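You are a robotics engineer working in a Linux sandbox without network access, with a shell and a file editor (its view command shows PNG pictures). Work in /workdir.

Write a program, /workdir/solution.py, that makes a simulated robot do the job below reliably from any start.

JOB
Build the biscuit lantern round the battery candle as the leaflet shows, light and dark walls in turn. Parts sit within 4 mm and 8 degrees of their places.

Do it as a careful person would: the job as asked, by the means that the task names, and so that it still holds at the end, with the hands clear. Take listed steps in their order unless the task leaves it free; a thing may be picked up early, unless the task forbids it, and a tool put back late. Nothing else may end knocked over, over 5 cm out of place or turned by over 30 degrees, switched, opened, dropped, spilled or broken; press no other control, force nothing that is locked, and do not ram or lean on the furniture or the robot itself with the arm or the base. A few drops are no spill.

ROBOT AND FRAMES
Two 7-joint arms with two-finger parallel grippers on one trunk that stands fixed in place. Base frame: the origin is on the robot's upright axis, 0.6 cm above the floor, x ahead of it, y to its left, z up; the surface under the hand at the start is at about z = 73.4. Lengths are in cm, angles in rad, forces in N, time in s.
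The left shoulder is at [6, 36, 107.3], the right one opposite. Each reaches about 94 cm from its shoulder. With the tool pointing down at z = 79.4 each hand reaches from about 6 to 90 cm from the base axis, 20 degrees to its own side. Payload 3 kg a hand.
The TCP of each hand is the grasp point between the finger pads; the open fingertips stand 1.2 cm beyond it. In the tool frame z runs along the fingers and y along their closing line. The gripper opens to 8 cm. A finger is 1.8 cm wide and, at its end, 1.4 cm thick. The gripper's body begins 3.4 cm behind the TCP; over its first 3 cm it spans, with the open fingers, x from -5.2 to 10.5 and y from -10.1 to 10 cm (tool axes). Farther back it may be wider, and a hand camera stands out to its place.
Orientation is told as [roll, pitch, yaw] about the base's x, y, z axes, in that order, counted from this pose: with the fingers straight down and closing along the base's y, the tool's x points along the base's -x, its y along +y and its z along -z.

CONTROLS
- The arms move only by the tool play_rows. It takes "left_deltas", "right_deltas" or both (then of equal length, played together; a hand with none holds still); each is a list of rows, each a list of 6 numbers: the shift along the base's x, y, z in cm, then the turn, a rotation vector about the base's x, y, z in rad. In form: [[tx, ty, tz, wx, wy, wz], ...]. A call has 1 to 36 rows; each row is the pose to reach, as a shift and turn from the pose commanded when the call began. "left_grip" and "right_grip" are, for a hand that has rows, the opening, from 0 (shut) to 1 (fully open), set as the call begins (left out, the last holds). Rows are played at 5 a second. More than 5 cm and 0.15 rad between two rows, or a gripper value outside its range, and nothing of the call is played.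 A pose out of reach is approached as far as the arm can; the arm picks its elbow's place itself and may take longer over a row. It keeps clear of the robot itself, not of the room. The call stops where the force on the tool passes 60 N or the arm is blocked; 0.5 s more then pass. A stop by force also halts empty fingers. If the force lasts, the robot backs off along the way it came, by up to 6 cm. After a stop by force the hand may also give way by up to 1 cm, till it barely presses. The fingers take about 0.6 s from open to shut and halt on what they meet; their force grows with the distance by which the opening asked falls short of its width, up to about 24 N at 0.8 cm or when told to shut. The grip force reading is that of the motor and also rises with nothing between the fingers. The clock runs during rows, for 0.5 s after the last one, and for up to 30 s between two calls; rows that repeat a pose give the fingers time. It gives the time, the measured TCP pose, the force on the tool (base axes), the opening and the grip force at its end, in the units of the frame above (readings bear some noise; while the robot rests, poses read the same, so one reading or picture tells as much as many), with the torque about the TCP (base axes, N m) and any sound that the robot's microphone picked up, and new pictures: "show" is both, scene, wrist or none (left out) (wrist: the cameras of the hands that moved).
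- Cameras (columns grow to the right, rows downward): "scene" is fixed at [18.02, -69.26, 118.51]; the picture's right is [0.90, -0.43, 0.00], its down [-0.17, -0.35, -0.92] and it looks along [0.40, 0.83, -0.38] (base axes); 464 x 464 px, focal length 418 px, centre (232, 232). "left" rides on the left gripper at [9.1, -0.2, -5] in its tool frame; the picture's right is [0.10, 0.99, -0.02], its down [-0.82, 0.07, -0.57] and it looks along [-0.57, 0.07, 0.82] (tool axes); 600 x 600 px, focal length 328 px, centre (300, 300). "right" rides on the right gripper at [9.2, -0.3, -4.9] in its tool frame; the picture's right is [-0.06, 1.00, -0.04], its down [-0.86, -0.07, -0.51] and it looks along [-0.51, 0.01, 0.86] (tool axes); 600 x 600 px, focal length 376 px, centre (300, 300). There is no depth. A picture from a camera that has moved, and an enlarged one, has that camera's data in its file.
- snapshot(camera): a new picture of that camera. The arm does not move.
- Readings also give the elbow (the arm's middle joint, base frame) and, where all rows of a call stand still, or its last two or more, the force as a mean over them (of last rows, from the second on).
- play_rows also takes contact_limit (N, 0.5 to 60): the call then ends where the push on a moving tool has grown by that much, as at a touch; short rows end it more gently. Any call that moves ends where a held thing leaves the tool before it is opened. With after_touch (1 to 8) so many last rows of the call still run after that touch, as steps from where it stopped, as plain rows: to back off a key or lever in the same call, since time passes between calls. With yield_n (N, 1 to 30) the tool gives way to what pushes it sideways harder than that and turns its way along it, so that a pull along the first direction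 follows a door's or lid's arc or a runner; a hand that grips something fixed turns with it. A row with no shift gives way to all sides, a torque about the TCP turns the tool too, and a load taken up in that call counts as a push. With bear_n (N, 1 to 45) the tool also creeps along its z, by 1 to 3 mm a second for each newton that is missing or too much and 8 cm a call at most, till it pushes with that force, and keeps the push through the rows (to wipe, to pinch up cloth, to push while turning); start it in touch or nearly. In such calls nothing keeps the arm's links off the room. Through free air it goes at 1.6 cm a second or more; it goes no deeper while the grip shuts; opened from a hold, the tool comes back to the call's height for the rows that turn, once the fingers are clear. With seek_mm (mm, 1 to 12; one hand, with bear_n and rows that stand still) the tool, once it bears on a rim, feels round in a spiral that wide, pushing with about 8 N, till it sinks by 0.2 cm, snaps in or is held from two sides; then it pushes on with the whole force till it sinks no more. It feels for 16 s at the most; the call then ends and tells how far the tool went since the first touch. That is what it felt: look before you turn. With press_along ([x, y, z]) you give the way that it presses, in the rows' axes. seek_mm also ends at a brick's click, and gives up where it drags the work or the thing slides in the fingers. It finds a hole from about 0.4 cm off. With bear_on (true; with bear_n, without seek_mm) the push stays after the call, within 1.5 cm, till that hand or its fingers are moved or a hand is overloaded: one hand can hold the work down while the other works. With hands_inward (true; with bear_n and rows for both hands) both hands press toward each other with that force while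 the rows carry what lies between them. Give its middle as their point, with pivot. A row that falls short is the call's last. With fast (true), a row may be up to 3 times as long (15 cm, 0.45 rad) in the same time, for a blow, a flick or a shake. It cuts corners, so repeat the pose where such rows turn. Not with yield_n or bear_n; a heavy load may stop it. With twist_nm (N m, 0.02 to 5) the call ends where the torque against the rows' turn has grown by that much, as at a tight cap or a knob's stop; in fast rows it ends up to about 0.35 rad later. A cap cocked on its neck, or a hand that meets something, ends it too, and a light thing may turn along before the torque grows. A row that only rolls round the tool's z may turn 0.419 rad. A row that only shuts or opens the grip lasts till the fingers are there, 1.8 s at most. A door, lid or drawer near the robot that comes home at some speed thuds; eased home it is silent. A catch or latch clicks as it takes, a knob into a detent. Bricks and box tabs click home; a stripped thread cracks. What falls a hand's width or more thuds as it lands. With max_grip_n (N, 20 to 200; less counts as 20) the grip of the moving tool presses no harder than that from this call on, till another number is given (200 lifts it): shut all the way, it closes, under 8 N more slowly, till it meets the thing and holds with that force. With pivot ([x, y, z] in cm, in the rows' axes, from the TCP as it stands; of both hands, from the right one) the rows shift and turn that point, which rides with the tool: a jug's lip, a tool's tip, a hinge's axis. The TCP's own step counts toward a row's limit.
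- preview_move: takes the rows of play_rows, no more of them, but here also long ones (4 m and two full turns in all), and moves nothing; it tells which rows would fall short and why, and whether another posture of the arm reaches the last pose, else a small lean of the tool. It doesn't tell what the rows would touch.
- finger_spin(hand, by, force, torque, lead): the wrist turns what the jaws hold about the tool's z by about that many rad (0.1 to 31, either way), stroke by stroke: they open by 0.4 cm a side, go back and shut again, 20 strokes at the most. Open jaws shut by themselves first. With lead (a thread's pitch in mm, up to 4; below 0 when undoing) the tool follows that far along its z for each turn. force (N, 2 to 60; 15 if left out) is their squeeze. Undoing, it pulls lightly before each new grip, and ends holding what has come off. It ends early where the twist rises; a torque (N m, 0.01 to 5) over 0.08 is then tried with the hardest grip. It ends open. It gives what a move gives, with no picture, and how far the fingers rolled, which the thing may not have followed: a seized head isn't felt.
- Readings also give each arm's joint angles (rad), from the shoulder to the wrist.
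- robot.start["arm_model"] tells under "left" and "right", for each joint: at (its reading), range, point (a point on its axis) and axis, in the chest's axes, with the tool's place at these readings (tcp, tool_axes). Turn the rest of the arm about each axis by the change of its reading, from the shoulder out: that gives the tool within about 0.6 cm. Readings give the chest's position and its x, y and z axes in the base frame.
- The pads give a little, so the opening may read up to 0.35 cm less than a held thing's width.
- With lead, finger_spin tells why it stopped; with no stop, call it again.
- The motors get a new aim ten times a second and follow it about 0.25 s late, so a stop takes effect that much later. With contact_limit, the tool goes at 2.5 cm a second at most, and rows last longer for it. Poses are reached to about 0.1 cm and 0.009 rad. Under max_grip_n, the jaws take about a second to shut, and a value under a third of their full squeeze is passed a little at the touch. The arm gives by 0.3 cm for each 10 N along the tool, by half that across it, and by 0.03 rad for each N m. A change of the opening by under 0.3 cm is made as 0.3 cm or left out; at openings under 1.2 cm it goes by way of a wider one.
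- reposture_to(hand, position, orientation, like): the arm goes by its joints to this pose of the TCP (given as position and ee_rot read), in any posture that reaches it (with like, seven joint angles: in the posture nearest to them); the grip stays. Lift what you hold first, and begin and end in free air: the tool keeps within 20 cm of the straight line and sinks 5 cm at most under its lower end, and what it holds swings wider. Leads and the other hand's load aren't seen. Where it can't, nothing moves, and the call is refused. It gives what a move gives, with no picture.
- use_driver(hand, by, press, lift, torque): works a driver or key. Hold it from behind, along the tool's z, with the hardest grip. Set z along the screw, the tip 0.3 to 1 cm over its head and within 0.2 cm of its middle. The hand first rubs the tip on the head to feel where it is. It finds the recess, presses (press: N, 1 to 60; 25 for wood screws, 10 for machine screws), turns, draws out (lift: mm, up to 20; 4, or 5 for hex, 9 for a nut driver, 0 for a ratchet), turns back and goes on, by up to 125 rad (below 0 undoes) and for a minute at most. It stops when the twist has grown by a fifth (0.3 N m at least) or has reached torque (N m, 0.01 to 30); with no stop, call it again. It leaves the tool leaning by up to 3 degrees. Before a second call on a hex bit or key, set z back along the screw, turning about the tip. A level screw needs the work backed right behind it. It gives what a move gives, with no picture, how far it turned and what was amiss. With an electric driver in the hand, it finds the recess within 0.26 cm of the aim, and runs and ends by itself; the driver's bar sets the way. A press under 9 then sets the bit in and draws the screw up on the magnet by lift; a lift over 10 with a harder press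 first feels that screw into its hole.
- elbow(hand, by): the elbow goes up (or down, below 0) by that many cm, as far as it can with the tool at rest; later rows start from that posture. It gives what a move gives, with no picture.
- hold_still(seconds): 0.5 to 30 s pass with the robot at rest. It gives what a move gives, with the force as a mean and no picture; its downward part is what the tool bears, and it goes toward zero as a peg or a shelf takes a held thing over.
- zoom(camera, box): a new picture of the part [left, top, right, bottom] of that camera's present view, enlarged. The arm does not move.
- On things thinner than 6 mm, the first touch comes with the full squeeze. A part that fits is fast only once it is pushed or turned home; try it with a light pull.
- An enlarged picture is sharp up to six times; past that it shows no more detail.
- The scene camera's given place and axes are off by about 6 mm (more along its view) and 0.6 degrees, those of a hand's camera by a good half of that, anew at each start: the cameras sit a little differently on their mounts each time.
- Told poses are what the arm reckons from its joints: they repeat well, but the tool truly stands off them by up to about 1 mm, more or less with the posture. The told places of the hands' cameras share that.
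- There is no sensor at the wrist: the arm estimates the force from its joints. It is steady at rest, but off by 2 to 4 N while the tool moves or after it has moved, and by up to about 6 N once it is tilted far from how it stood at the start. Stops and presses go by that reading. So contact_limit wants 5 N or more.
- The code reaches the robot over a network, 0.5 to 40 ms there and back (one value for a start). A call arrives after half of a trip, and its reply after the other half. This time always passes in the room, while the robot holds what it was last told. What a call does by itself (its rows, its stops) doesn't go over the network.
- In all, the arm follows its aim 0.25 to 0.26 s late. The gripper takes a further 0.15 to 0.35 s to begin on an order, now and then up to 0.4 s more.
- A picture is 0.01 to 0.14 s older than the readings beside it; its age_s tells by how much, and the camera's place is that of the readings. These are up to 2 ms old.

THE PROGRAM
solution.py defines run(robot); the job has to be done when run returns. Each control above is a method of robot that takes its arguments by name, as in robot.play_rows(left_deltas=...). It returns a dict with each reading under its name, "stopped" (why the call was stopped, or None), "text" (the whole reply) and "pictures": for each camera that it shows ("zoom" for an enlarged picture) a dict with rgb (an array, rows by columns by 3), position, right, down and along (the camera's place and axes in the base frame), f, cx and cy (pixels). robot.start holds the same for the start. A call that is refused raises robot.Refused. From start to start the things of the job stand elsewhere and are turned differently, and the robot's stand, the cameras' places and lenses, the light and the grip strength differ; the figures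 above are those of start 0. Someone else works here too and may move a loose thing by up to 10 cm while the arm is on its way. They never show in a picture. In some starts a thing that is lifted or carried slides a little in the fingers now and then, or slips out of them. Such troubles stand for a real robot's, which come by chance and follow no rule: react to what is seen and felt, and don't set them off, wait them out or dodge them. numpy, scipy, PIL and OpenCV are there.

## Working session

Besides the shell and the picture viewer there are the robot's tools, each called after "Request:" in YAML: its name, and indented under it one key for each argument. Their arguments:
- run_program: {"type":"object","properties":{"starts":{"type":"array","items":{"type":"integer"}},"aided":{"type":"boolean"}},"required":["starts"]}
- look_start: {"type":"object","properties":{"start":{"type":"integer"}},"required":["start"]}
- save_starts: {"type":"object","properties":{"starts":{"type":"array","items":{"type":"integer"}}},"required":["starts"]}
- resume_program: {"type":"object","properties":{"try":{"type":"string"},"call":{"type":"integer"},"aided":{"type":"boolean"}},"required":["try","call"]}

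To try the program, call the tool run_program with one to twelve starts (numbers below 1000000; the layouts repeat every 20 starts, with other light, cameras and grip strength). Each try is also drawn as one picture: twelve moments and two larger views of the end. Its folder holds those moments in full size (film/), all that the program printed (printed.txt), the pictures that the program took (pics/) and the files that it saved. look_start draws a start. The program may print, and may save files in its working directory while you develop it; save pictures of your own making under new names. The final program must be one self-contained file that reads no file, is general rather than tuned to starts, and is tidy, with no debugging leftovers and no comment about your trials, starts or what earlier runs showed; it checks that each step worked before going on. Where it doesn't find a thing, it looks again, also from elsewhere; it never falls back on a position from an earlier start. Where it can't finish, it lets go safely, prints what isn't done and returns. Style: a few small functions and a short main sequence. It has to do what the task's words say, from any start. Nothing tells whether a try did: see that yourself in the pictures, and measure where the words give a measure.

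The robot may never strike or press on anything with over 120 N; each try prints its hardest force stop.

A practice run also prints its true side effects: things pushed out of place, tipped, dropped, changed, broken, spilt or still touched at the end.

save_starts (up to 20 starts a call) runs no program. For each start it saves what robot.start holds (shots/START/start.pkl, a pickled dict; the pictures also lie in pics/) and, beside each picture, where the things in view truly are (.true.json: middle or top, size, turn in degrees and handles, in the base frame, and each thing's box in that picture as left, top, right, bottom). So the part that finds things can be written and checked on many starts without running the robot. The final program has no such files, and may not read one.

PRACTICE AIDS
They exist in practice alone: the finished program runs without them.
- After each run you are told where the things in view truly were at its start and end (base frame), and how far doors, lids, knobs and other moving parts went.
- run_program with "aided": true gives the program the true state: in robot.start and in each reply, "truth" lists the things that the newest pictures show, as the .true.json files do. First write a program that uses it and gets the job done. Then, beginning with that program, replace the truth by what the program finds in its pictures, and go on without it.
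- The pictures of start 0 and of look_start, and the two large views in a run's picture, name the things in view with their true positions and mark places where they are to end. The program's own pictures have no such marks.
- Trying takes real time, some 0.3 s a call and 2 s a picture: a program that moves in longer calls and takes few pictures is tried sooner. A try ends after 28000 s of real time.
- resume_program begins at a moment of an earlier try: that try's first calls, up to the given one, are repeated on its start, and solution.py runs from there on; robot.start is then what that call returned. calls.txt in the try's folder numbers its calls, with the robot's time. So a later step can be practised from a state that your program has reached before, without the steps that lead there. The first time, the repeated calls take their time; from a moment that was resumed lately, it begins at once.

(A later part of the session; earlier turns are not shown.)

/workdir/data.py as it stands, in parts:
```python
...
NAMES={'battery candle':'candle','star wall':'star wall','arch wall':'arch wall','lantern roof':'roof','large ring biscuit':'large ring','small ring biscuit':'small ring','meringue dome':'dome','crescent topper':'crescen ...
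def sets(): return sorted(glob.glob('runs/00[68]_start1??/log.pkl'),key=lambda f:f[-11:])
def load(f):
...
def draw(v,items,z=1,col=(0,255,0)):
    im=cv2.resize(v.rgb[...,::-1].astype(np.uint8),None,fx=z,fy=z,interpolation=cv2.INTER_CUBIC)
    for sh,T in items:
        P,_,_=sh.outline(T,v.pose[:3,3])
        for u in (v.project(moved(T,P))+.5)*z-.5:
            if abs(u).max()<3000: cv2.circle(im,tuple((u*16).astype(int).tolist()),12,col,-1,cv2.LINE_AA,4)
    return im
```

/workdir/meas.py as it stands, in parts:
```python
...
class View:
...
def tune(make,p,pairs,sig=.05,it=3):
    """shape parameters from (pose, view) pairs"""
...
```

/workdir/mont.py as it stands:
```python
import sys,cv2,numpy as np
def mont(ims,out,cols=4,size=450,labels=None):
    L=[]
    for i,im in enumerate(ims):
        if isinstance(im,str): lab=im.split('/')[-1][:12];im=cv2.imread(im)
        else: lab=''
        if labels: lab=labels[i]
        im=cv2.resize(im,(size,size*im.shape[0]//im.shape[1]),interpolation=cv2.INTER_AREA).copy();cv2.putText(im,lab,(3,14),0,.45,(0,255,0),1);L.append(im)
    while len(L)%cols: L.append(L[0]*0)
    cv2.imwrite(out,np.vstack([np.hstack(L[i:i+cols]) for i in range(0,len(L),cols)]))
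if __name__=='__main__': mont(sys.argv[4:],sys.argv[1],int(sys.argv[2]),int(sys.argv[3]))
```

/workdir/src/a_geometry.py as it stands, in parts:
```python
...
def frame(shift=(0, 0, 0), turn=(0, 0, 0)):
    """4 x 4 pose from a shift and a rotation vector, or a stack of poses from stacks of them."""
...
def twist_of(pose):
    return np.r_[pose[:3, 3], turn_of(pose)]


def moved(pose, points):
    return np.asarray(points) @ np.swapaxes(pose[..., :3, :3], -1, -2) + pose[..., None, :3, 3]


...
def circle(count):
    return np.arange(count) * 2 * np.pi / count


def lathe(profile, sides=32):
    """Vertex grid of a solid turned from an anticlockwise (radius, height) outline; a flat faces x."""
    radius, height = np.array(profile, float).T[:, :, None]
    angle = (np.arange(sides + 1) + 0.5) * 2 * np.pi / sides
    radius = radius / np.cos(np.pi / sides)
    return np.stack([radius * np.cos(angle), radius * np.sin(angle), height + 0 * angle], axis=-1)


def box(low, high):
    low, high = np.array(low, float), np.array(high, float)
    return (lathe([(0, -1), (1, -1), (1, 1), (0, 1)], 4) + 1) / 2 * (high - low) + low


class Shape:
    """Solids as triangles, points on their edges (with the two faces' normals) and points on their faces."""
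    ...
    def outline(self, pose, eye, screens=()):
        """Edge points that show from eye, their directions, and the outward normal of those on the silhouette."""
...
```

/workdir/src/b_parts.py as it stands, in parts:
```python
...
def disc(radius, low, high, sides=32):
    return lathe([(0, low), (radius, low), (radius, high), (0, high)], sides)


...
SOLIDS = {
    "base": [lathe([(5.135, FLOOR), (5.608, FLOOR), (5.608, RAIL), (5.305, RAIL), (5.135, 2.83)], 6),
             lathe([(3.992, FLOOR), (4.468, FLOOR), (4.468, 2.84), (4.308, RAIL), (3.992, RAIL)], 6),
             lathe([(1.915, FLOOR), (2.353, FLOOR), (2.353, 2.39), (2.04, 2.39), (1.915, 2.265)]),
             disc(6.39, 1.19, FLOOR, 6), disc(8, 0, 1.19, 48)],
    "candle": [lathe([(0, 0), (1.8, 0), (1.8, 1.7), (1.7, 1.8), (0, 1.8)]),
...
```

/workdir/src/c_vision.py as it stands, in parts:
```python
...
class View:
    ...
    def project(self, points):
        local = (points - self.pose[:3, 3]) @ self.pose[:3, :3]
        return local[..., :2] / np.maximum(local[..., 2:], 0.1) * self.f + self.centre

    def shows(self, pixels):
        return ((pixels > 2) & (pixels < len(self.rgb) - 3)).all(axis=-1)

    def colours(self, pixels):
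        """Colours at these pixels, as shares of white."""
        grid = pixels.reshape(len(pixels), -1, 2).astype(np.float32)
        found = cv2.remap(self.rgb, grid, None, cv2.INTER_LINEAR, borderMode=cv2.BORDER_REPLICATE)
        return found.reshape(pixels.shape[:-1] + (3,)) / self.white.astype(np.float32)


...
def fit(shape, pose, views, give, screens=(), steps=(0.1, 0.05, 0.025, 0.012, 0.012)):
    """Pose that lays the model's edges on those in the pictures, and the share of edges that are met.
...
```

View /workdir/v/survey100.png

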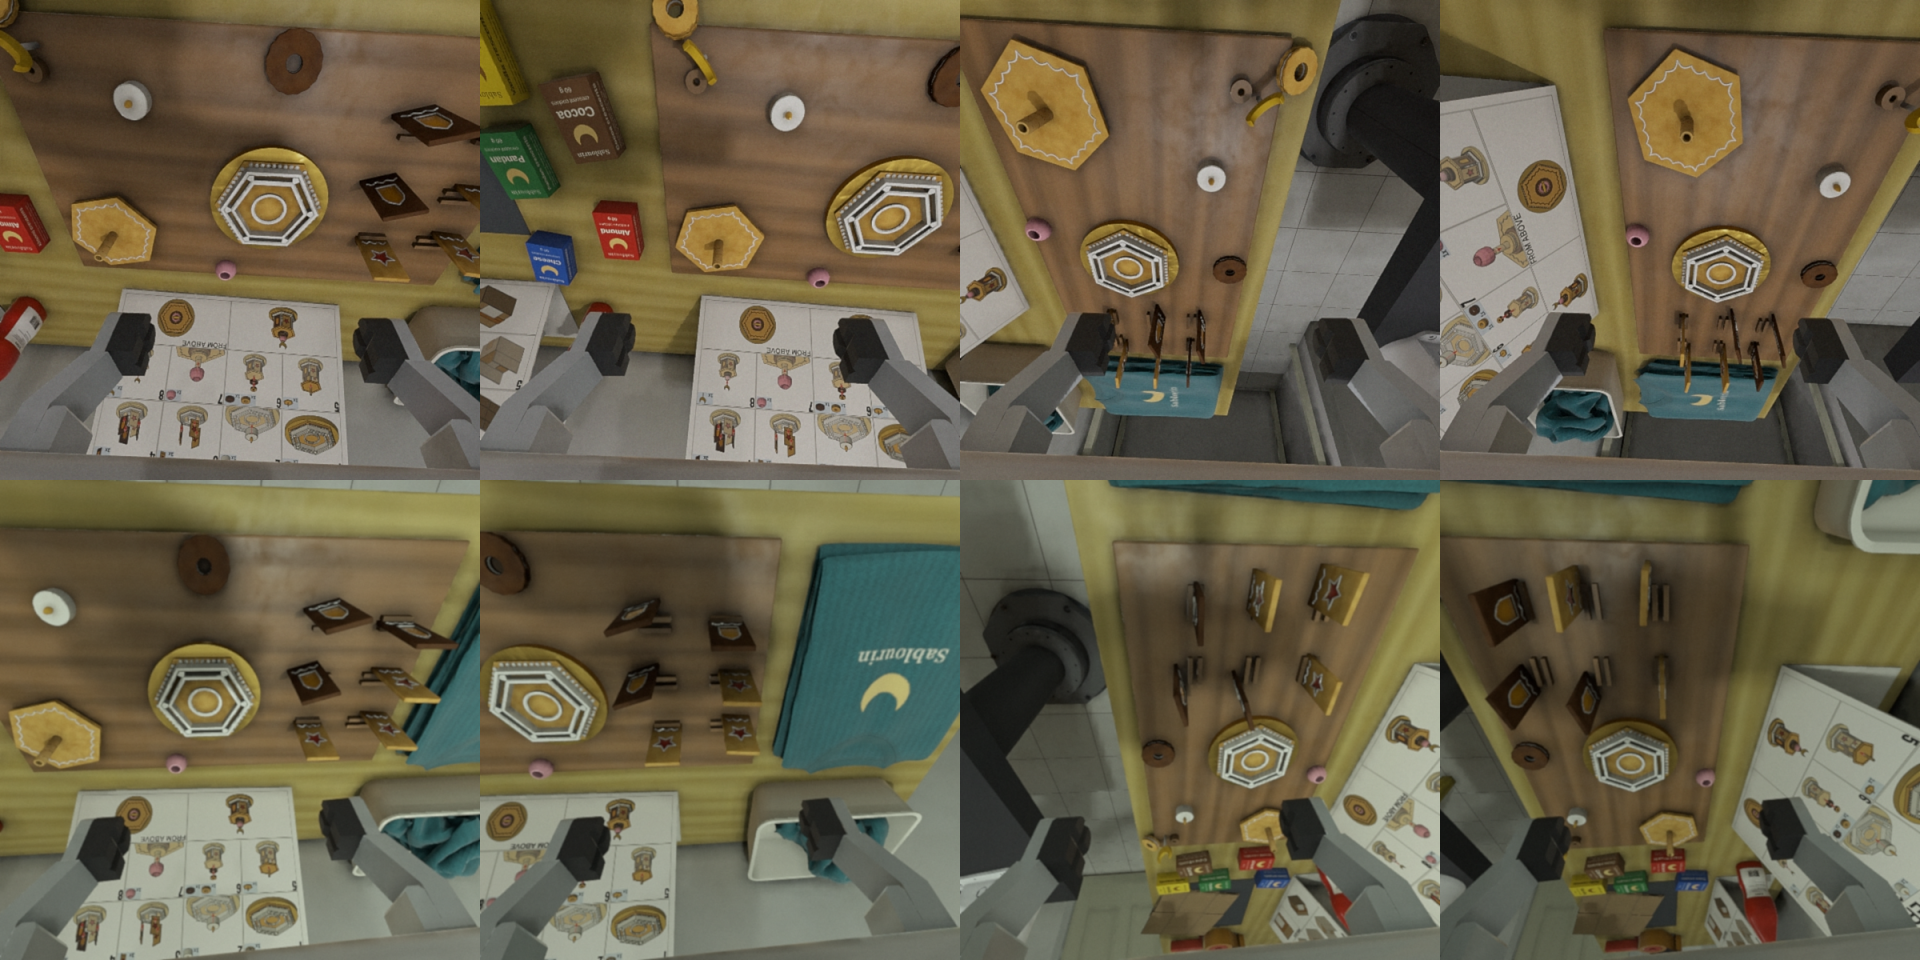

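View /workdir/v/lay.png

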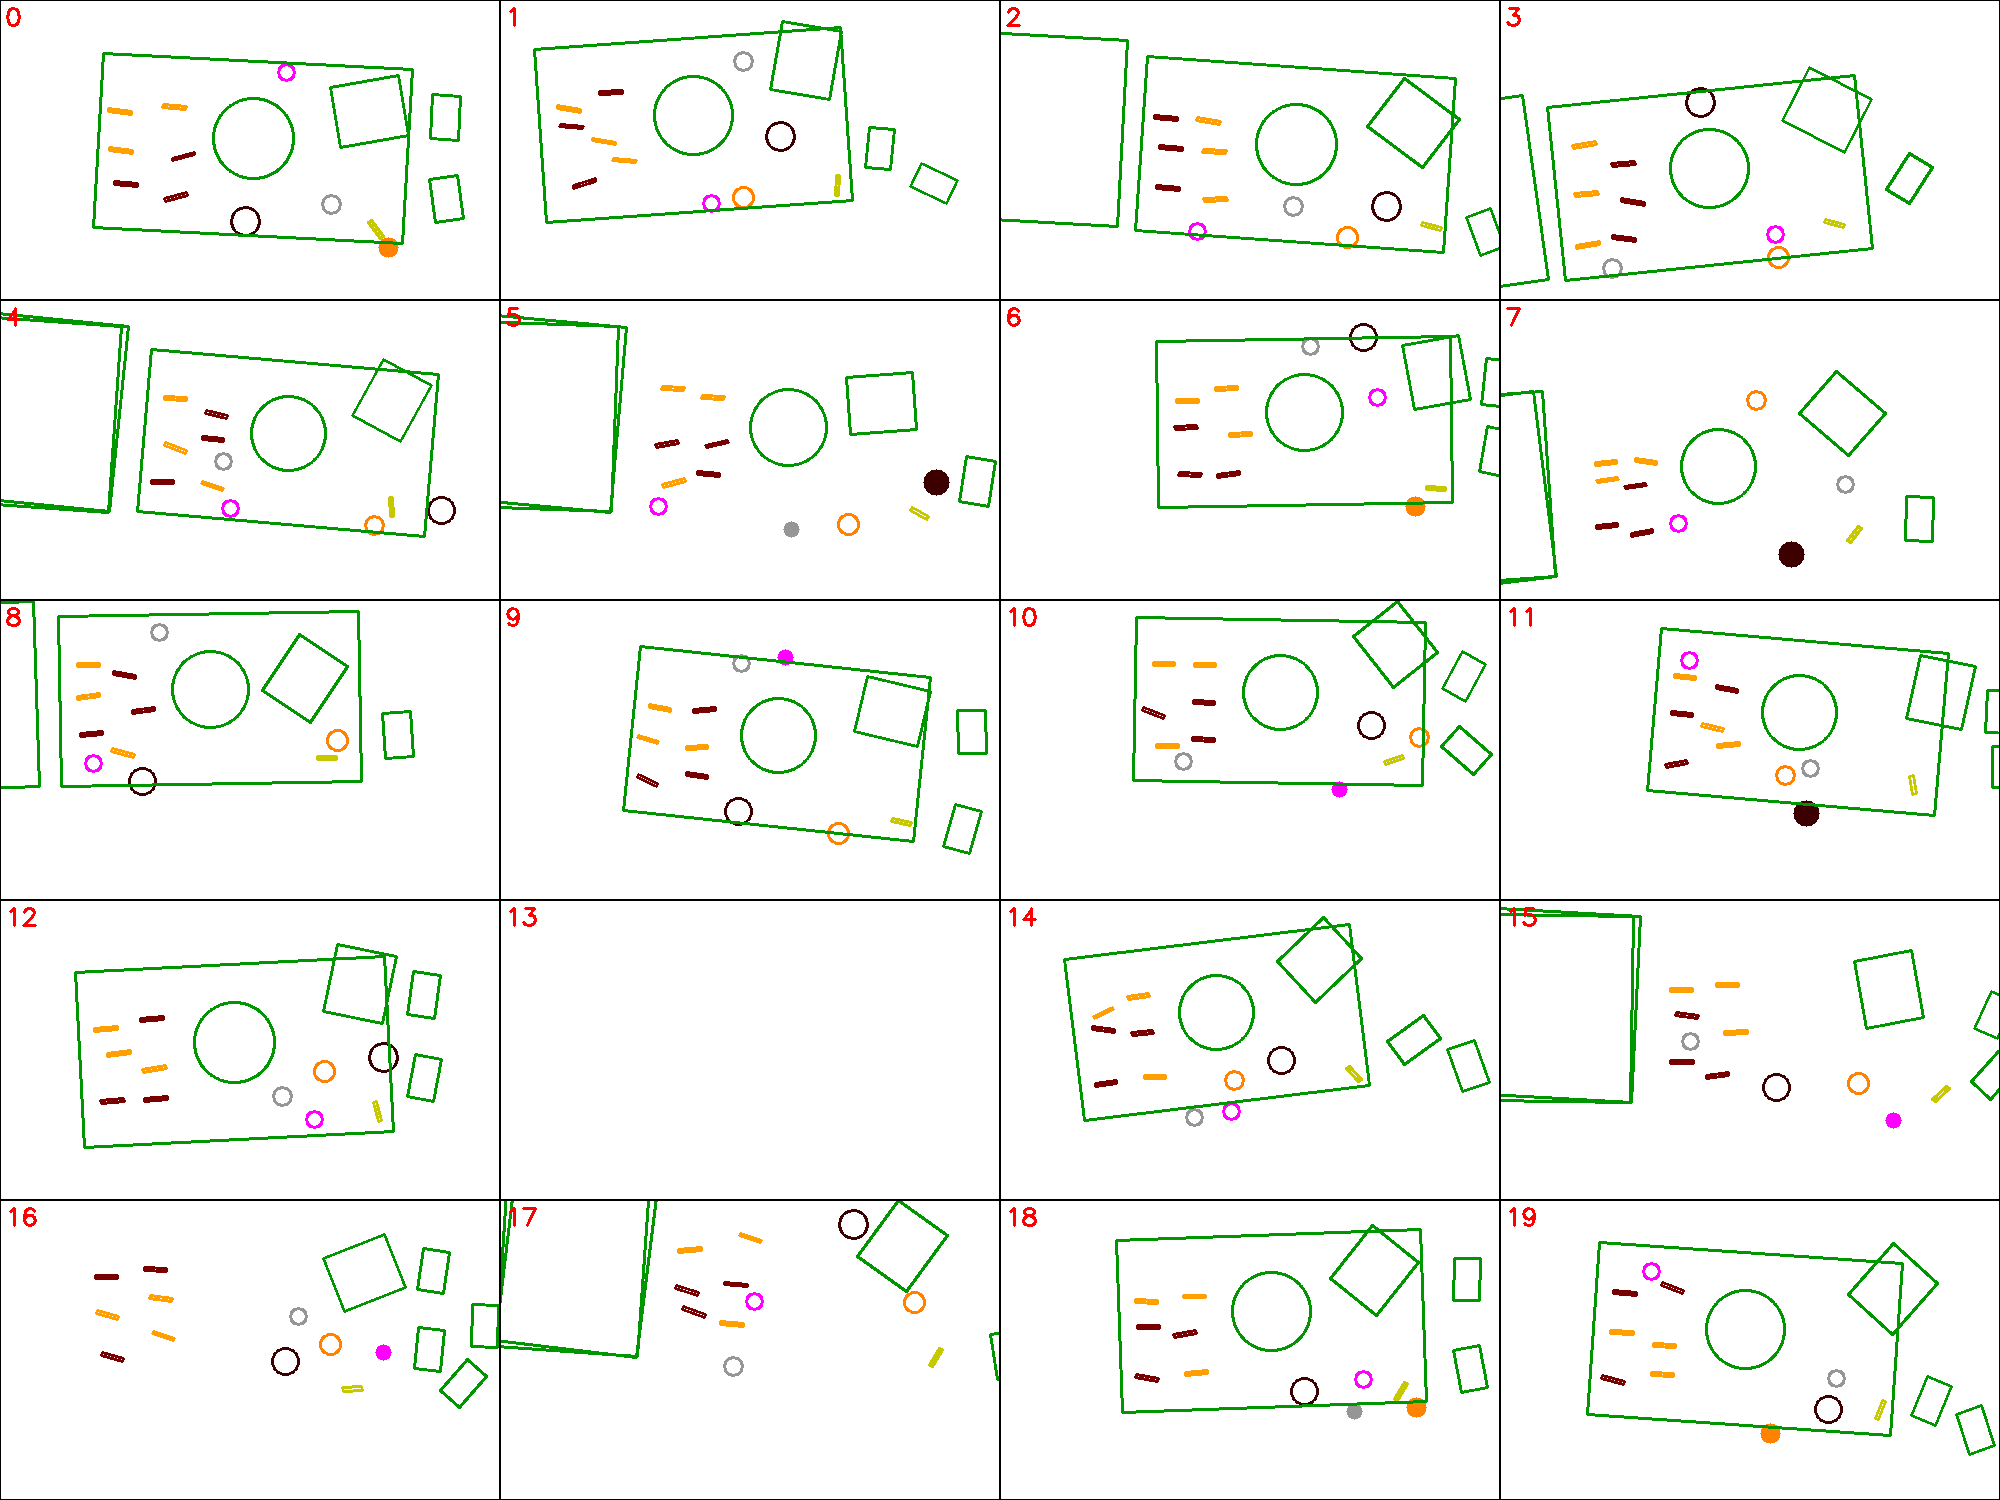

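```bash
cd /workdir && cat > t6.py <<'E'
from data import *
ims=[];lab=[]
for f in sets():
    d=load(f)
    L=[t for t in d['truth'] if t['name']=='leaflet' and abs(t['centre'][1]-d['B'][1,3])<20][0]
    P=frame(L['centre'],np.radians(L['yaw']+90)*Z)
    w,dp,h=L['size']
    u,v=np.meshgrid(np.linspace(.5,-.5,480),np.linspace(.5,-.5,360))
    pts=moved(P,np.stack([v*dp*.93,u*w,v*h],-1).reshape(-1,3)).reshape(360,480,3)
    best=None
    for l in d['log']:
        if l['tag'] in('first','survey') :
            V=l['view'];px=V.project(pts);c=V.colours(px)
            sc=(V.shows(px)&(px[...,1]<570)).mean()+.3*(c.mean(2)>.5).mean()
            if best is None or sc>best[0]: best=(sc,c)
    c=best[1];c=c/np.percentile(c,85,axis=(0,1))*230
    ims.append(np.clip(c,0,255).astype(np.uint8)[...,::-1]);lab.append(d['name'])
mont(ims[:16],'v/a.jpg',4,480,lab)
E
python3 t6.py
```

```text
(no output)
```

View /workdir/v/a.jpg

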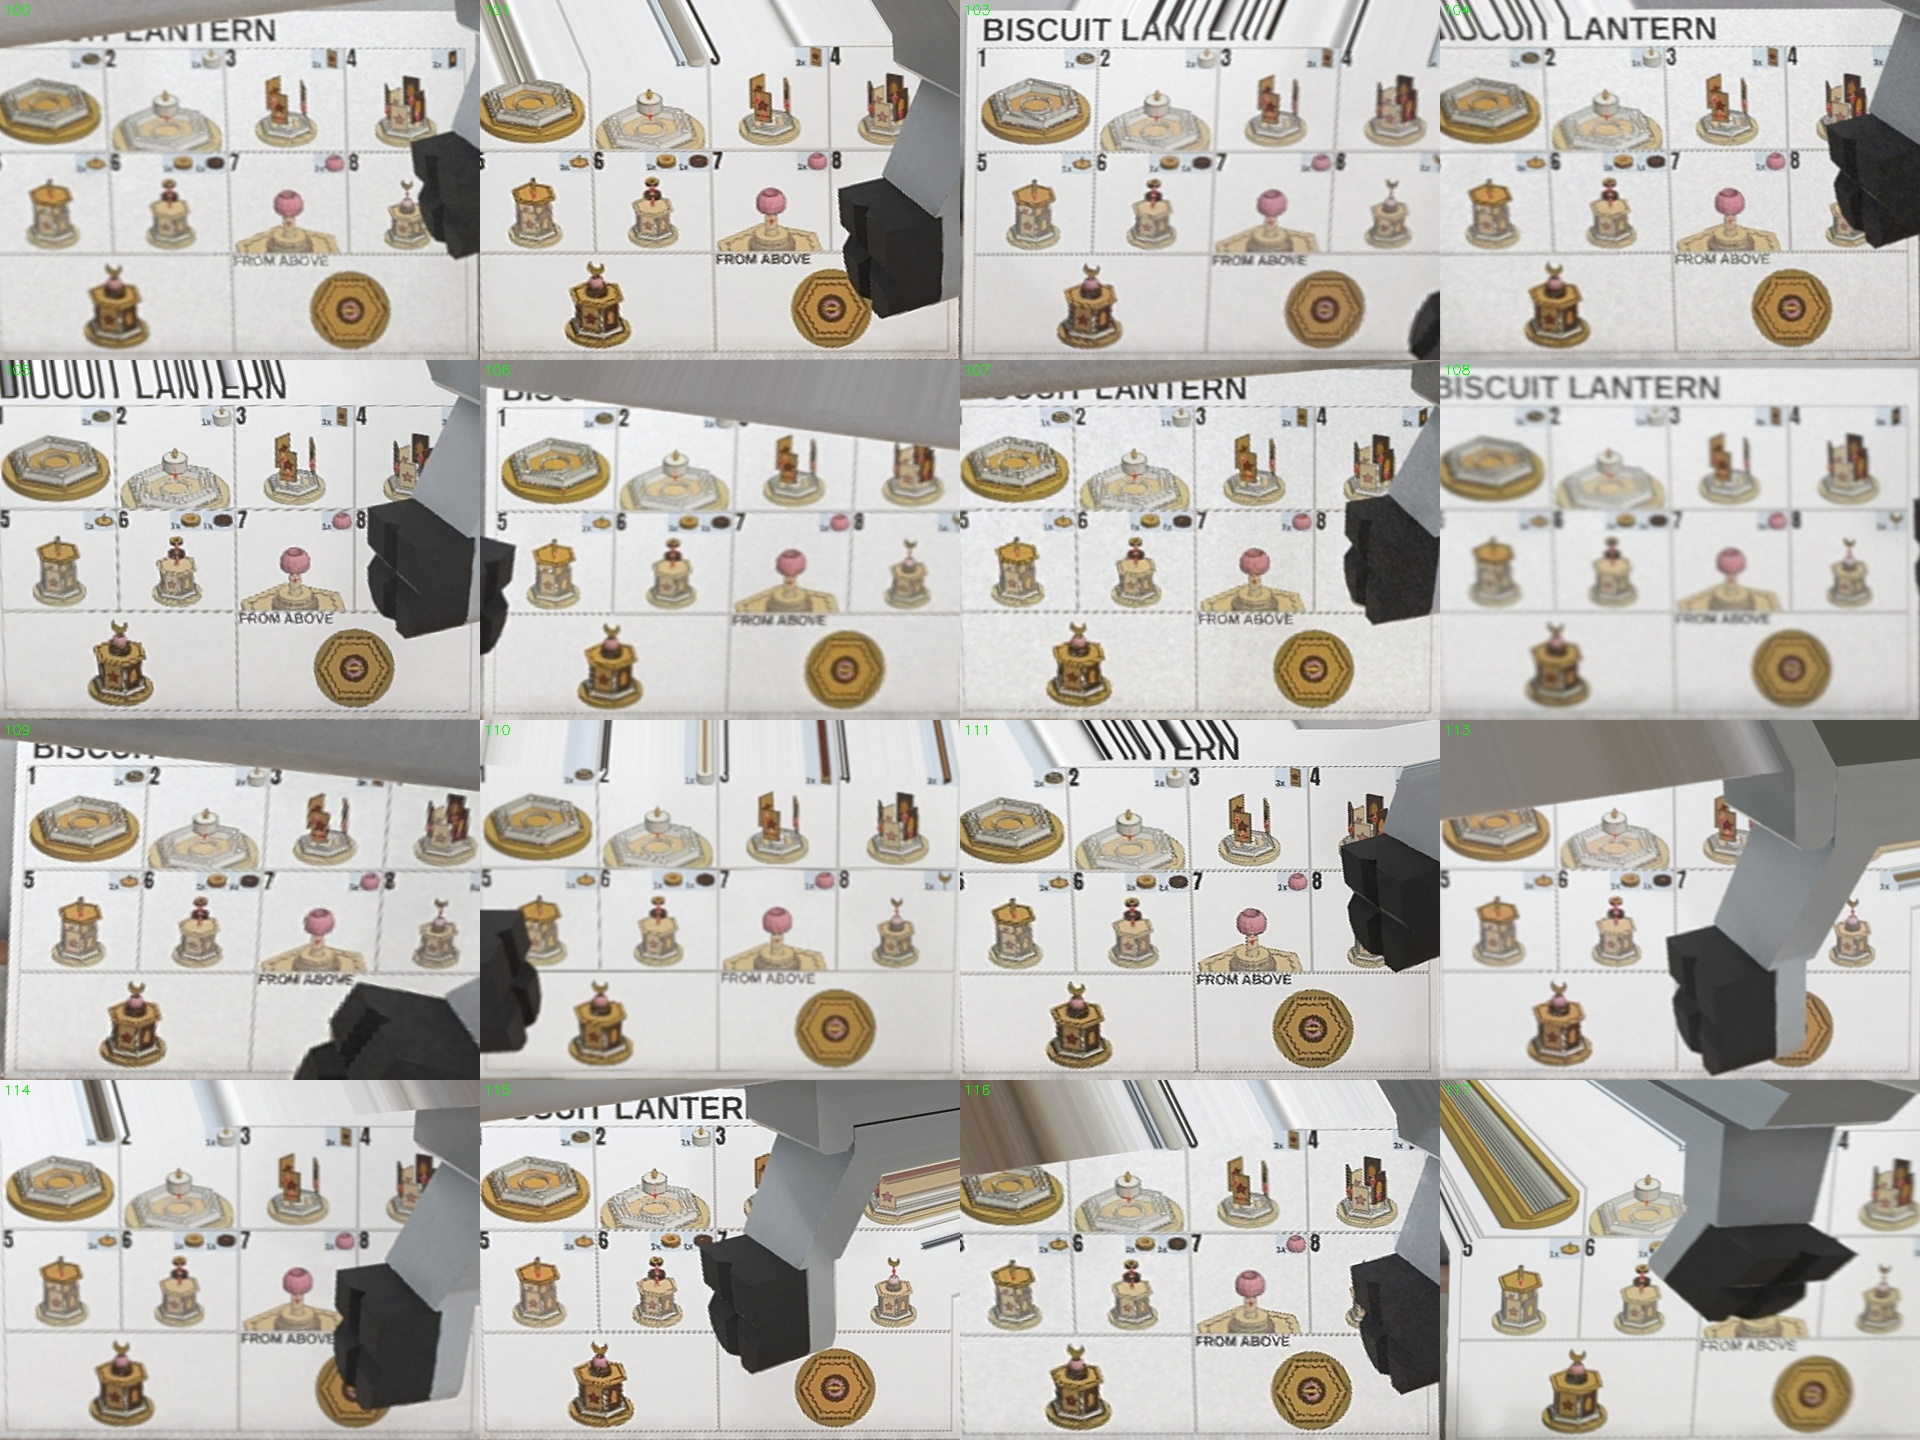

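```bash
cd /workdir && cat > t7.py <<'E'
from data import *
ims=[];lab=[]
for f in sets():
    if f[-11:-8] not in sys.argv[1:]: continue
    d=load(f);s=d['s']
    SH={k:Shape(*[g*s for g in v]) for k,v in SOLIDS.items()}
    for name,k in NAMES.items():
        L=[l for l in d['log'] if l['tag']==name][:2]
        t=min(d['parts'],key=lambda t:norm(np.array(t['centre'])-L[0]['centre']))
        T0=t['pose']@frame(turn=(k=='roof')*np.pi/2*Z)
        T,q=fit(SH[k],T0,[l['view'] for l in L],[.2,.2,.05,.01,.01,.05])
        print(d['name'],k,twist_of(inv(T0)@T),round(q,2),t['tilt'])
        for l in L: ims.append(draw(l['view'],[(SH[k],T)]));lab.append(d['name']+k)
mont(ims,'v/a.jpg',4,480,lab)
E
python3 t7.py 101
```

```text
101 candle [ 0.   -0.04  0.08  0.   -0.   -0.01] 0.93 0
101 star wall [ 0.01 -0.05 -0.04 -0.    0.    0.01] 0.9 0
101 arch wall [-0.   -0.03 -0.02 -0.    0.    0.01] 0.85 0
101 roof [ 0.05 -0.06 -0.03 -0.    0.    0.01] 0.93 0
101 large ring [ 0.02  0.06  0.08  0.   -0.   -0.01] 0.91 0
101 small ring [ 0.01  0.07  0.06  0.   -0.    0.  ] 0.95 0
101 dome [-0.08  0.03  0.04 -0.    0.    0.  ] 0.64 0
101 crescent [-0.04  0.09  0.02  0.01  0.    0.  ] 0.9 0
```

View /workdir/v/a.jpg

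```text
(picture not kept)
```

```bash
cd /workdir && cat meas.py t2.py | head -60; cat > t8.py <<'E'
from data import *
d=pickle.load(open('runs/005_start0/log.pkl','rb'))
print(type(d),len(d))
L=d if isinstance(d,list) else d['log']
print([ (i,l.get('tag')) for i,l in enumerate(L)], L[0].keys())
E
python3 t8.py
```

```text
exec(open('src/a_geometry.py').read())
import pickle
np.set_printoptions(precision=3,suppress=True,linewidth=150)
class View:
    def __init__(s,pic,fix=np.eye(4)):
        s.rgb=np.asarray(pic['rgb']);s.f=pic['f'];s.centre=np.array([pic['cx'],pic['cy']])-.5
        C=frame(pic['position']);C[:3,:3]=np.array([pic['right'],pic['down'],pic['along']]).T
        s.told=frame(C[:3,3],turn_of(C));s.pose=s.told@fix
        s.lab=cv2.cvtColor(s.rgb.astype(np.float32)/255,cv2.COLOR_RGB2Lab)
    def project(s,P):
        q=(P-s.pose[:3,3])@s.pose[:3,:3]
        return q[...,:2]/np.maximum(q[...,2:],.1)*s.f+s.centre
def sample(im,uv):
    return cv2.remap(im,uv.reshape(uv.shape[0],-1,2).astype(np.float32),None,1,borderMode=cv2.BORDER_REPLICATE).reshape(uv.shape[:-1]+im.shape[2:])
def match(v,P,D,sig):
    uv=v.project(P);t=unit(v.project(P+.01*D)-uv);n=t[:,::-1]*[1,-1]
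    k=v.f/np.mean((P-v.pose[:3,3])@v.pose[:3,2]);s=max(sig*k,1.5);h=int(2.5*s)+4
    o=np.arange(-h,h+1)
    pr=sample(v.lab,uv[:,None,None]+o[:,None,None]*n[:,None,None]+np.linspace(-1,1,5)[:,None]*min(.1*k,4)*t[:,None,None]).mean(2)
    g=norm(ndimage.gaussian_filter1d(pr,1.,axis=1,order=1),axis=2)
    pk=(g[:,1:-1]>=g[:,:-2])&(g[:,1:-1]>g[:,2:])
    sc=pk*(g[:,1:-1]**2/(g[:,1:-1]**2+4))*np.exp(-.5*(o[1:-1]/s)**2)
    i=sc.argmax(1)+1;r=np.arange(len(i));a,b,c=g[r,i-1],g[r,i],g[r,i+1]
    d=o[i]+np.clip((a-c)/(2*np.minimum(a+c-2*b,-1e-6)),-.5,.5)
    w=sc.max(1)*((uv>4)&(uv<595)).all(1)
    return uv+d[:,None]*n,n,w,k
def fit(sh,T,views,sigs=(.3,.3,.15,.15,.08,.04,.03,.03),give=(9,9,9,9,9,9)):
    for sig in sigs:
        M=[]
        for v in views:
            P,D,_=sh.outline(T,v.pose[:3,3]);M.append((v,P)+match(v,moved(T,P),D@T[:3,:3].T,sig))
        def res(x):
            U=T@frame(x[:3],x[3:])
            return np.r_[np.concatenate([w*np.sum((v.project(moved(U,P))-uv)*n,1)/k for v,P,uv,n,w,k in M]),x/give*.02]
        r=optimize.least_squares(res,np.zeros(6),loss='cauchy',f_scale=sig/2);T=T@frame(r.x[:3],r.x[3:])
    return T,np.median(abs(r.fun))
def draw(sh,T,v,z=1):
    im=cv2.resize(v.rgb[...,::-1],None,fx=z,fy=z,interpolation=cv2.INTER_CUBIC);P,_,_=sh.outline(T,v.pose[:3,3])
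    for u in (v.project(moved(T,P))+.5)*z-.5: cv2.circle(im,tuple((u*16).astype(int).tolist()),16,(0,255,0),-1,cv2.LINE_AA,4)
    return im
def tune(make,p,pairs,sig=.05,it=3):
    """shape parameters from (pose, view) pairs"""
    p=np.array(p,float)
    for _ in range(it):
        sh=make(p);A=[];b=[]
        J=[]
        for i in range(len(p)):
            for e in (1e-7,-1e-7):
                o=make(p+e*np.eye(len(p))[i])
                if len(o.edges)==len(sh.edges): J.append((o.edges[:,0]-sh.edges[:,0])/e);break
        J=np.array(J)
        from scipy.spatial import cKDTree
        tr=cKDTree(sh.edges[:,0])
        for T,v in pairs:
            P,D,_=sh.outline(T,v.pose[:3,3]);idx=tr.query(P)[1]
            uv,n,w,k=match(v,moved(T,P),D@T[:3,:3].T,sig);u0=v.project(moved(T,P))
            r=np.sum((uv-u0)*n,1)/k;w=w/np.sqrt(1+(r/sig*2)**2)
            A.append(np.array([np.sum((v.project(moved(T,P+.001*j[idx]))-u0)*n,1)/k/.001 for j in J]).T*w[:,None]);b.append(r*w)
        A=np.vstack(A);b=np.concatenate(b);p=p+np.linalg.solve(A.T@A+.3*np.eye(len(p)),A.T@b)
    return p
<class 'list'> 35
[(0, 'base'), (1, 'rail'), (2, 'base'), (3, 'rail'), (4, 'base'), (5, 'rail'), (6, 'base'), (7, 'rail'), (8, 'base'), (9, 'rail'), (10, 'base'), (11, 'rail'), (12, 'base'), (13, 'rail'), (14, 'board'), (15, 'large'), (16, 'dome'), (17, 'roof'), (18, 'tube'), (19, 'roof'), (20, 'cres'), (21, 'cres'), (22, 'candle'), (23, 'small'), (24, 'base'), (25, 'base'), (26, 'base'), (27, 'base'), (28, 'base'), (29, 'base'), (30, 'leaf'), (31, 'leaf'), (32, 'leaf'), (33, 'leaf'), (34, 'leaf')] dict_keys(['position', 'right', 'down', 'along', 'f', 'cx', 'cy', 'age_s', 'rgb', 'side', 'tool', 'gap', 'truth', 'tag'])
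```

```bash
cd /workdir && cat > t8.py <<'E'
from data import *
import meas
D=[]
for f in sets()[:12]:
    d=load(f);d['log']=[l for l in d['log'] if l['tag'] in NAMES];D.append(d)
def pairs(k,make,p):
    out=[]
    for d in D:
        s=d['s']
        for t in d['parts']:
            if t['kind']!=k or t['tilt'] or abs(t['pose'][2,3]-d['B'][2,3])>.5: continue
            L=[l for l in d['log'] if NAMES[l['tag']]==k and norm(l['centre']-t['centre'])<1]
            if not L: continue
            V=[]
            for l in L:
                P=l['view'].pose.copy();P[:3,3]/=s;v=View(l,P);v.lab=cv2.cvtColor(v.rgb/255,cv2.COLOR_RGB2Lab);V.append(v)
            T=t['pose']@frame(turn=(k=='roof')*np.pi/2*Z);T[2,3]=d['B'][2,3];T[:3,3]/=s
            T,q=fit(make(p),T,V,[.2,.2,.002,.001,.001,.05]);out+=[(T,v) for v in V];Q.append(q)
    return out
def cres(p):
    angle = np.linspace(-1, 1, 25)[:, None]
    outer = p[0] * (np.sin(p[1] * angle) * X - np.cos(p[1] * angle) * Z) + p[2] * Z
    inner = p[3] * (np.sin(p[4] * angle) * X - np.cos(p[4] * angle) * Z) + p[5] * Z
    return Shape(np.array([outer + p[6] * Y, outer - p[6] * Y, inner - p[6] * Y, inner + p[6] * Y]), disc(0.28, 0, 2.73, 12))
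rg=lambda p:Shape(lathe([(p[0],0),(p[1]-.06,0),(p[1],.06),(p[1],p[2]-.06),(p[1]-.06,p[2]),(p[0],p[2])]))
for k,make,p in [('dome',lambda p:Shape(lathe([(p[0],0),(p[1],0),(p[2],.55),(p[3],1.15),(p[4],1.75),(p[5],p[6]),(p[0],p[6])])),[.82,1.6,1.72,1.68,1.45,1.1,2.2]),
  ('large ring',rg,[.82,2.76,1.3]),('small ring',rg,[.82,2.07,1.3]),
  ('star wall',lambda p:Shape(box((-p[0],-p[1],0),p)),[2.3,.3,8.8]),('arch wall',lambda p:Shape(box((-p[0],-p[1],0),p)),[2.3,.3,8.8]),
  ('crescent',cres,[2,2.27,4.72,1.53,1.66,5.88,.34]),
  ('candle',lambda p:Shape(lathe([(0,0),(p[0],0),(p[0],p[1]-.08),(p[0]-.08,p[1]),(0,p[1])]),SOLIDS['candle'][1]),[1.8,1.8]),
  ('roof',lambda p:Shape(disc(p[0],p[1],p[2],6),lathe([(0.35, 1.4), (p[3], 1.4), (p[3], p[4]-.12), (p[3]-.12, p[4]), (0.43, p[4]), (0.35, p[4]-.1)], 20)),[6,.8,1.4,.7,6.6])]:
    for it in range(2):
        Q=[];p=meas.tune(make,p,pairs(k,make,p),sig=.08,it=2);print(k,p.round(3).tolist(),np.mean(Q).round(2),len(Q))
E
time python3 t8.py
```

```text
dome [0.828, 1.635, 1.753, 1.713, 1.473, 1.1, 2.195] 0.73 9
dome [0.831, 1.655, 1.768, 1.726, 1.482, 1.1, 2.216] 0.8 9
large ring [0.848, 2.782, 1.302] 0.87 8
large ring [0.855, 2.792, 1.301] 0.9 8
small ring [0.848, 2.085, 1.294] 0.91 9
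small ring [0.851, 2.092, 1.294] 0.92 9
star wall [2.285, 0.302, 8.717] 0.8 12
star wall [2.282, 0.301, 8.693] 0.82 12
arch wall [2.284, 0.295, 8.734] 0.82 12
arch wall [2.281, 0.294, 8.716] 0.84 12
crescent [1.978, 2.259, 4.772, 1.535, 1.699, 5.802, 0.334] 0.85 12
crescent [1.972, 2.256, 4.783, 1.538, 1.714, 5.78, 0.335] 0.86 12
candle [1.799, 1.821] 0.9 11
candle [1.798, 1.83] 0.9 11
roof [5.987, 0.852, 1.354, 0.698, 6.595] 0.89 12
roof [5.985, 0.9, 1.356, 0.698, 6.595] 0.89 12
real	0m28.101s
user	0m45.495s
sys	0m1.665s
```

```bash
cd /workdir && cat > src/b_parts.py <<'E'


# ---------------------------------------------------------------- the kit (cm, at scale 1; z = 0 is a part's foot)

FLOOR, RAIL, SLOT, WALL_HEIGHT = 1.82, 3.0, 4.8, 8.77
PLUG, DECK, TUBE, RING_HEIGHT = 0.8, 1.4, 6.6, 1.3


def disc(radius, low, high, sides=32):
    return lathe([(0, low), (radius, low), (radius, high), (0, high)], sides)


def ring(radius):
    return [lathe([(0.85, 0), (radius - 0.06, 0), (radius, 0.06), (radius, 1.24), (radius - 0.06, 1.3), (0.85, 1.3)])]


def crescent():
    angle = np.linspace(-1, 1, 25)[:, None]
    outer = 1.98 * (np.sin(2.26 * angle) * X - np.cos(2.26 * angle) * Z) + 4.78 * Z
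    inner = 1.54 * (np.sin(1.71 * angle) * X - np.cos(1.71 * angle) * Z) + 5.78 * Z
    return [np.array([outer + 0.34 * Y, outer - 0.34 * Y, inner - 0.34 * Y, inner + 0.34 * Y]), disc(0.28, 0, 2.8, 12)]


WALL = [box((-2.29, -0.3, 0), (2.29, 0.3, WALL_HEIGHT))]
SOLIDS = {
    "board": [box((-19.5, -31, -1.2), (15.5, 31, 0)), disc(1.1, 0, 1.4) + [-15.1, -26.5, 0]]
    + [box((x + side - 0.3, y - 2, 0), (x + side + 0.3, y + 2, 1.4))
       for x in (-10.4, -2.6, 5.2) for y in (16.4, 25) for side in (-0.66, 0.66)],
    "base": [lathe([(5.135, FLOOR), (5.608, FLOOR), (5.608, RAIL), (5.305, RAIL), (5.135, 2.83)], 6),
             lathe([(3.992, FLOOR), (4.468, FLOOR), (4.468, 2.84), (4.308, RAIL), (3.992, RAIL)], 6),
             lathe([(1.915, FLOOR), (2.353, FLOOR), (2.353, 2.39), (2.04, 2.39), (1.915, 2.265)]),
             disc(6.39, 1.19, FLOOR, 6), disc(8, 0, 1.19, 48)],
    "candle": [lathe([(0, 0), (1.8, 0), (1.8, 1.74), (1.72, 1.82), (0, 1.82)]),
               lathe([(0, 1.82), (0.22, 1.82), (0.4, 2.4), (0.28, 2.95), (0.05, 3.5), (0, 3.5)], 12)],
    "star wall": WALL,
    "arch wall": WALL,
    "roof": [disc(5.99, PLUG, DECK, 6), disc(4.3, 0, PLUG, 6),
             lathe([(0.35, DECK), (0.7, DECK), (0.7, 6.48), (0.58, TUBE), (0.43, TUBE), (0.35, 6.5)], 20)],
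    "large ring": ring(2.8),
    "small ring": ring(2.1),
    "dome": [lathe([(0.83, 0), (1.66, 0), (1.77, 0.55), (1.73, 1.15), (1.48, 1.75), (1.1, 2.2), (0.83, 2.2)])],
    "crescent": crescent(),
}
# Colour of a face that looks up: log of green against white, of red against green, of green against blue.
TONES = {"candle": (-0.14, 0.03, 0.03), "star wall": (-0.33, 0.26, 0.62), "arch wall": (-1.26, 0.43, 0.45),
         "roof": (-0.39, 0.23, 0.64), "large ring": (-1.3, 0.42, 0.39), "small ring": (-0.34, 0.23, 0.63),
         "dome": (-0.5, 0.32, -0.07), "crescent": (-0.4, 0.22, 1.23)}
E
cat > src/d_find.py <<'E'


def likeness(kind, shape, pose, views):
    """Share of the part's faces that show in its colour."""
    skin = shape.skin[shape.skin[:, 6] == 0]
    skin = skin[::1 + len(skin) // 300]
    points, normals = moved(pose, skin[:, :3]), skin[:, 3:6] @ pose[:3, :3].T
    expected, alike, seen = TONES[kind] - 0.75 * (1 - normals[:, 2:]) * X, 0, 1e-9
    for view in views:
        sight, pixels = view.pose[:3, 3] - points, view.project(points)
        area = np.maximum(np.sum(normals * sight, axis=1), 0) / norm(sight, axis=1) ** 3 * view.shows(pixels)
        tone = np.log(view.colours(pixels) + 0.02) @ [[0, 1, 0], [1, -1, 1], [0, 0, -1]]
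        misses = (tone - expected) / [0.55, 0.12, 0.14 + 0.12 * abs(TONES[kind][2])]
        alike, seen = alike + area @ np.exp(-0.5 * np.sum(misses ** 2, axis=1)), seen + area.sum()
    return alike / seen


class EdgeMap:
    """Level sheets over the board that hold, for eight directions, the edges on which the views agree."""
    CELL = 0.2

    def __init__(self, views, board):
        self.views, self.board, self.sheets = views, board, {}
        self.grid = np.stack(np.meshgrid(np.arange(-30, 24, self.CELL), np.arange(-42, 42, self.CELL), 0, indexing="ij"), -1)[:, :, 0]

    def sheet(self, level):
        if level not in self.sheets:
            points, field, cover = moved(self.board, self.grid + level * 0.4 * Z).astype(np.float32), 0, 1e-12
            for view in self.views:
                pixels = view.project(points)
                flat = np.sqrt(view.colours(pixels))
                slope = (cv2.Sobel(flat, -1, 0, 1) + 1j * cv2.Sobel(flat, -1, 1, 0)) @ (2 * np.eye(3) - 1.4 / 3).astype(np.float32) / 4
                weight = view.shows(pixels) / np.sum((points - view.pose[:3, 3]) ** 2, axis=2) ** 2
                field = field - weight * np.sum(slope ** 2, axis=2) / (np.sum(abs(slope) ** 2, axis=2) + 0.07 ** 2)
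                cover = cover + weight
            self.sheets[level] = [np.maximum((field / cover * np.exp(-1j * angle)).real, 0).astype(np.float32) for angle in circle(8)]
        return self.sheets[level]

    def match(self, shape, rest):
        """How well the outline from above is met, with the part posed as rest at each cell."""
        point, along, _ = shape.outline(rest, 500 * Z)
        pick = np.linspace(0, len(point) - 1, 60).astype(int)
        point, along = moved(rest, point[pick]), along[pick] @ rest[:3, :3].T
        cells = np.rint(np.c_[point / [self.CELL, self.CELL, 0.4], np.arctan2(along[:, 1], along[:, 0]) * 8 / np.pi]).astype(int)
        return sum(np.roll(self.sheet(level)[way % 8], (-i, -j), (0, 1)) for i, j, level, way in cells) / len(cells)

    def peaks(self, shape, rests, count):
        """The best poses, one for a place, from among the rests at each cell."""
        scores = np.array([self.match(shape, rest) for rest in rests])
        best = scores.max(axis=0)
        order = np.argsort(-(best * (best == ndimage.maximum_filter(best, 7))).ravel())[:count]
        return [(best[i, j], self.board @ frame(self.grid[i, j]) @ rests[scores[:, i, j].argmax()])
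                for i, j in zip(*np.unravel_index(order, best.shape))]
E
git mv src/d_arm.py src/e_arm.py 2>/dev/null || mv src/d_arm.py src/e_arm.py; mv src/e_setup.py src/f_setup.py
cat >> data.py <<'E'
def prep(f):
    d=load(f);s=d['s'];B=d['B']
    d['SH']={k:Shape(*[g*s for g in v],spacing=1 if k=='board' else .25) for k,v in SOLIDS.items()}
    pts=moved(B,np.vstack([moved(frame(turn=a*Z),[[5.45*s,y,RAIL*s] for y in (-2,-1,0,1,2)]) for a in circle(6)]))
    for side in('left','right'):
        w=np.median(np.vstack([l['view'].colours(l['view'].project(pts))*180 for l in d['log'] if l['tag']=='cal' and l['side']==side]),axis=0)
        for l in d['log']:
            if l['side']==side:l['view'].white=w
    return d
E
cat t4.py | head -20
cat > t9.py <<'E'
from data import *
f=[f for f in sets() if sys.argv[1] in f[-11:]][0]
d=prep(f);V=[l['view'] for l in d['log'] if l['tag']=='survey']
E=EdgeMap(V,d['B']);ims=[]
for z in (0,3,5,13,21,22):
    t=time.time();S=np.max(E.sheet(z),0);print(time.time()-t);ims.append(cv2.cvtColor((S[::-1,::-1]*255).astype(np.uint8),cv2.COLOR_GRAY2BGR))
mont(ims,'v/a.jpg',2,840)
E
python3 t9.py 115
```

```text
from data import *
sh={k:Shape(*v) for k,v in SOLIDS.items()}
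def tone(c): c=np.log(c+.02);return np.stack([c[...,1],c[...,0]-c[...,1],c[...,1]-c[...,2]],-1)
R={}
for f in sets():
    d=load(f);B,s=d['B'],d['s'];V=[l['view'] for l in d['log'] if l['tag']=='survey'];C={};wh=[]
    print(d['name'],[sight_base(l['view'],sh['base'],77.4) is not None for l in d['log'] if l['tag']=='cal'].count(True),[(moved(inv(B),[t['centre']])[0],t['size']) for t in d['truth'] if t['name']=='leaflet'][:1])
    k=sh['base'].skin;P=moved(B,k[(k[:,6]<2)&(k[:,5]>.9),:3]*s)
    for v in V:
        u=v.project(P);u=u[v.shows(u)];c=v.colours(u)*180;v.white=c[c.sum(1)>np.median(c.sum(1))].mean(0);wh.append(v.white.astype(int).tolist())
        for t in d['parts']:
            if t['tilt']: continue
            k=sh[t['kind']].skin;Q=moved(t['pose'],k[:,:3]*s);N=k[:,3:6]@t['pose'][:3,:3].T
            ok=(np.sum(N*unit(v.pose[:3,3]-Q),1)>.3)&v.shows(v.project(Q))
            for nm,m in (('top',N[:,2]>.6),('side',N[:,2]<.6)):
                if (ok&m).sum()>10: C.setdefault(t['kind']+' '+nm,[]).append(np.median(tone(v.colours(v.project(Q[ok&m]))),0))
        g=np.random.rand(500,3)
        for nm,Q in (('board',(g*[30,56,0]+[-17,-28,0])*s),('table',(g*[2,56,0]+[-23,-28,-1.2])*s),('floor',(g*[2,2,0]+[-1,-1,1.8])*s)):
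            u=v.project(moved(B,Q));u=u[v.shows(u)]
            if len(u)>20: C.setdefault(nm,[]).append(np.median(tone(v.colours(u)),0))
0.15410423278808594
0.1406538486480713
0.14347171783447266
0.1418008804321289
0.1390702724456787
0.13620710372924805
```

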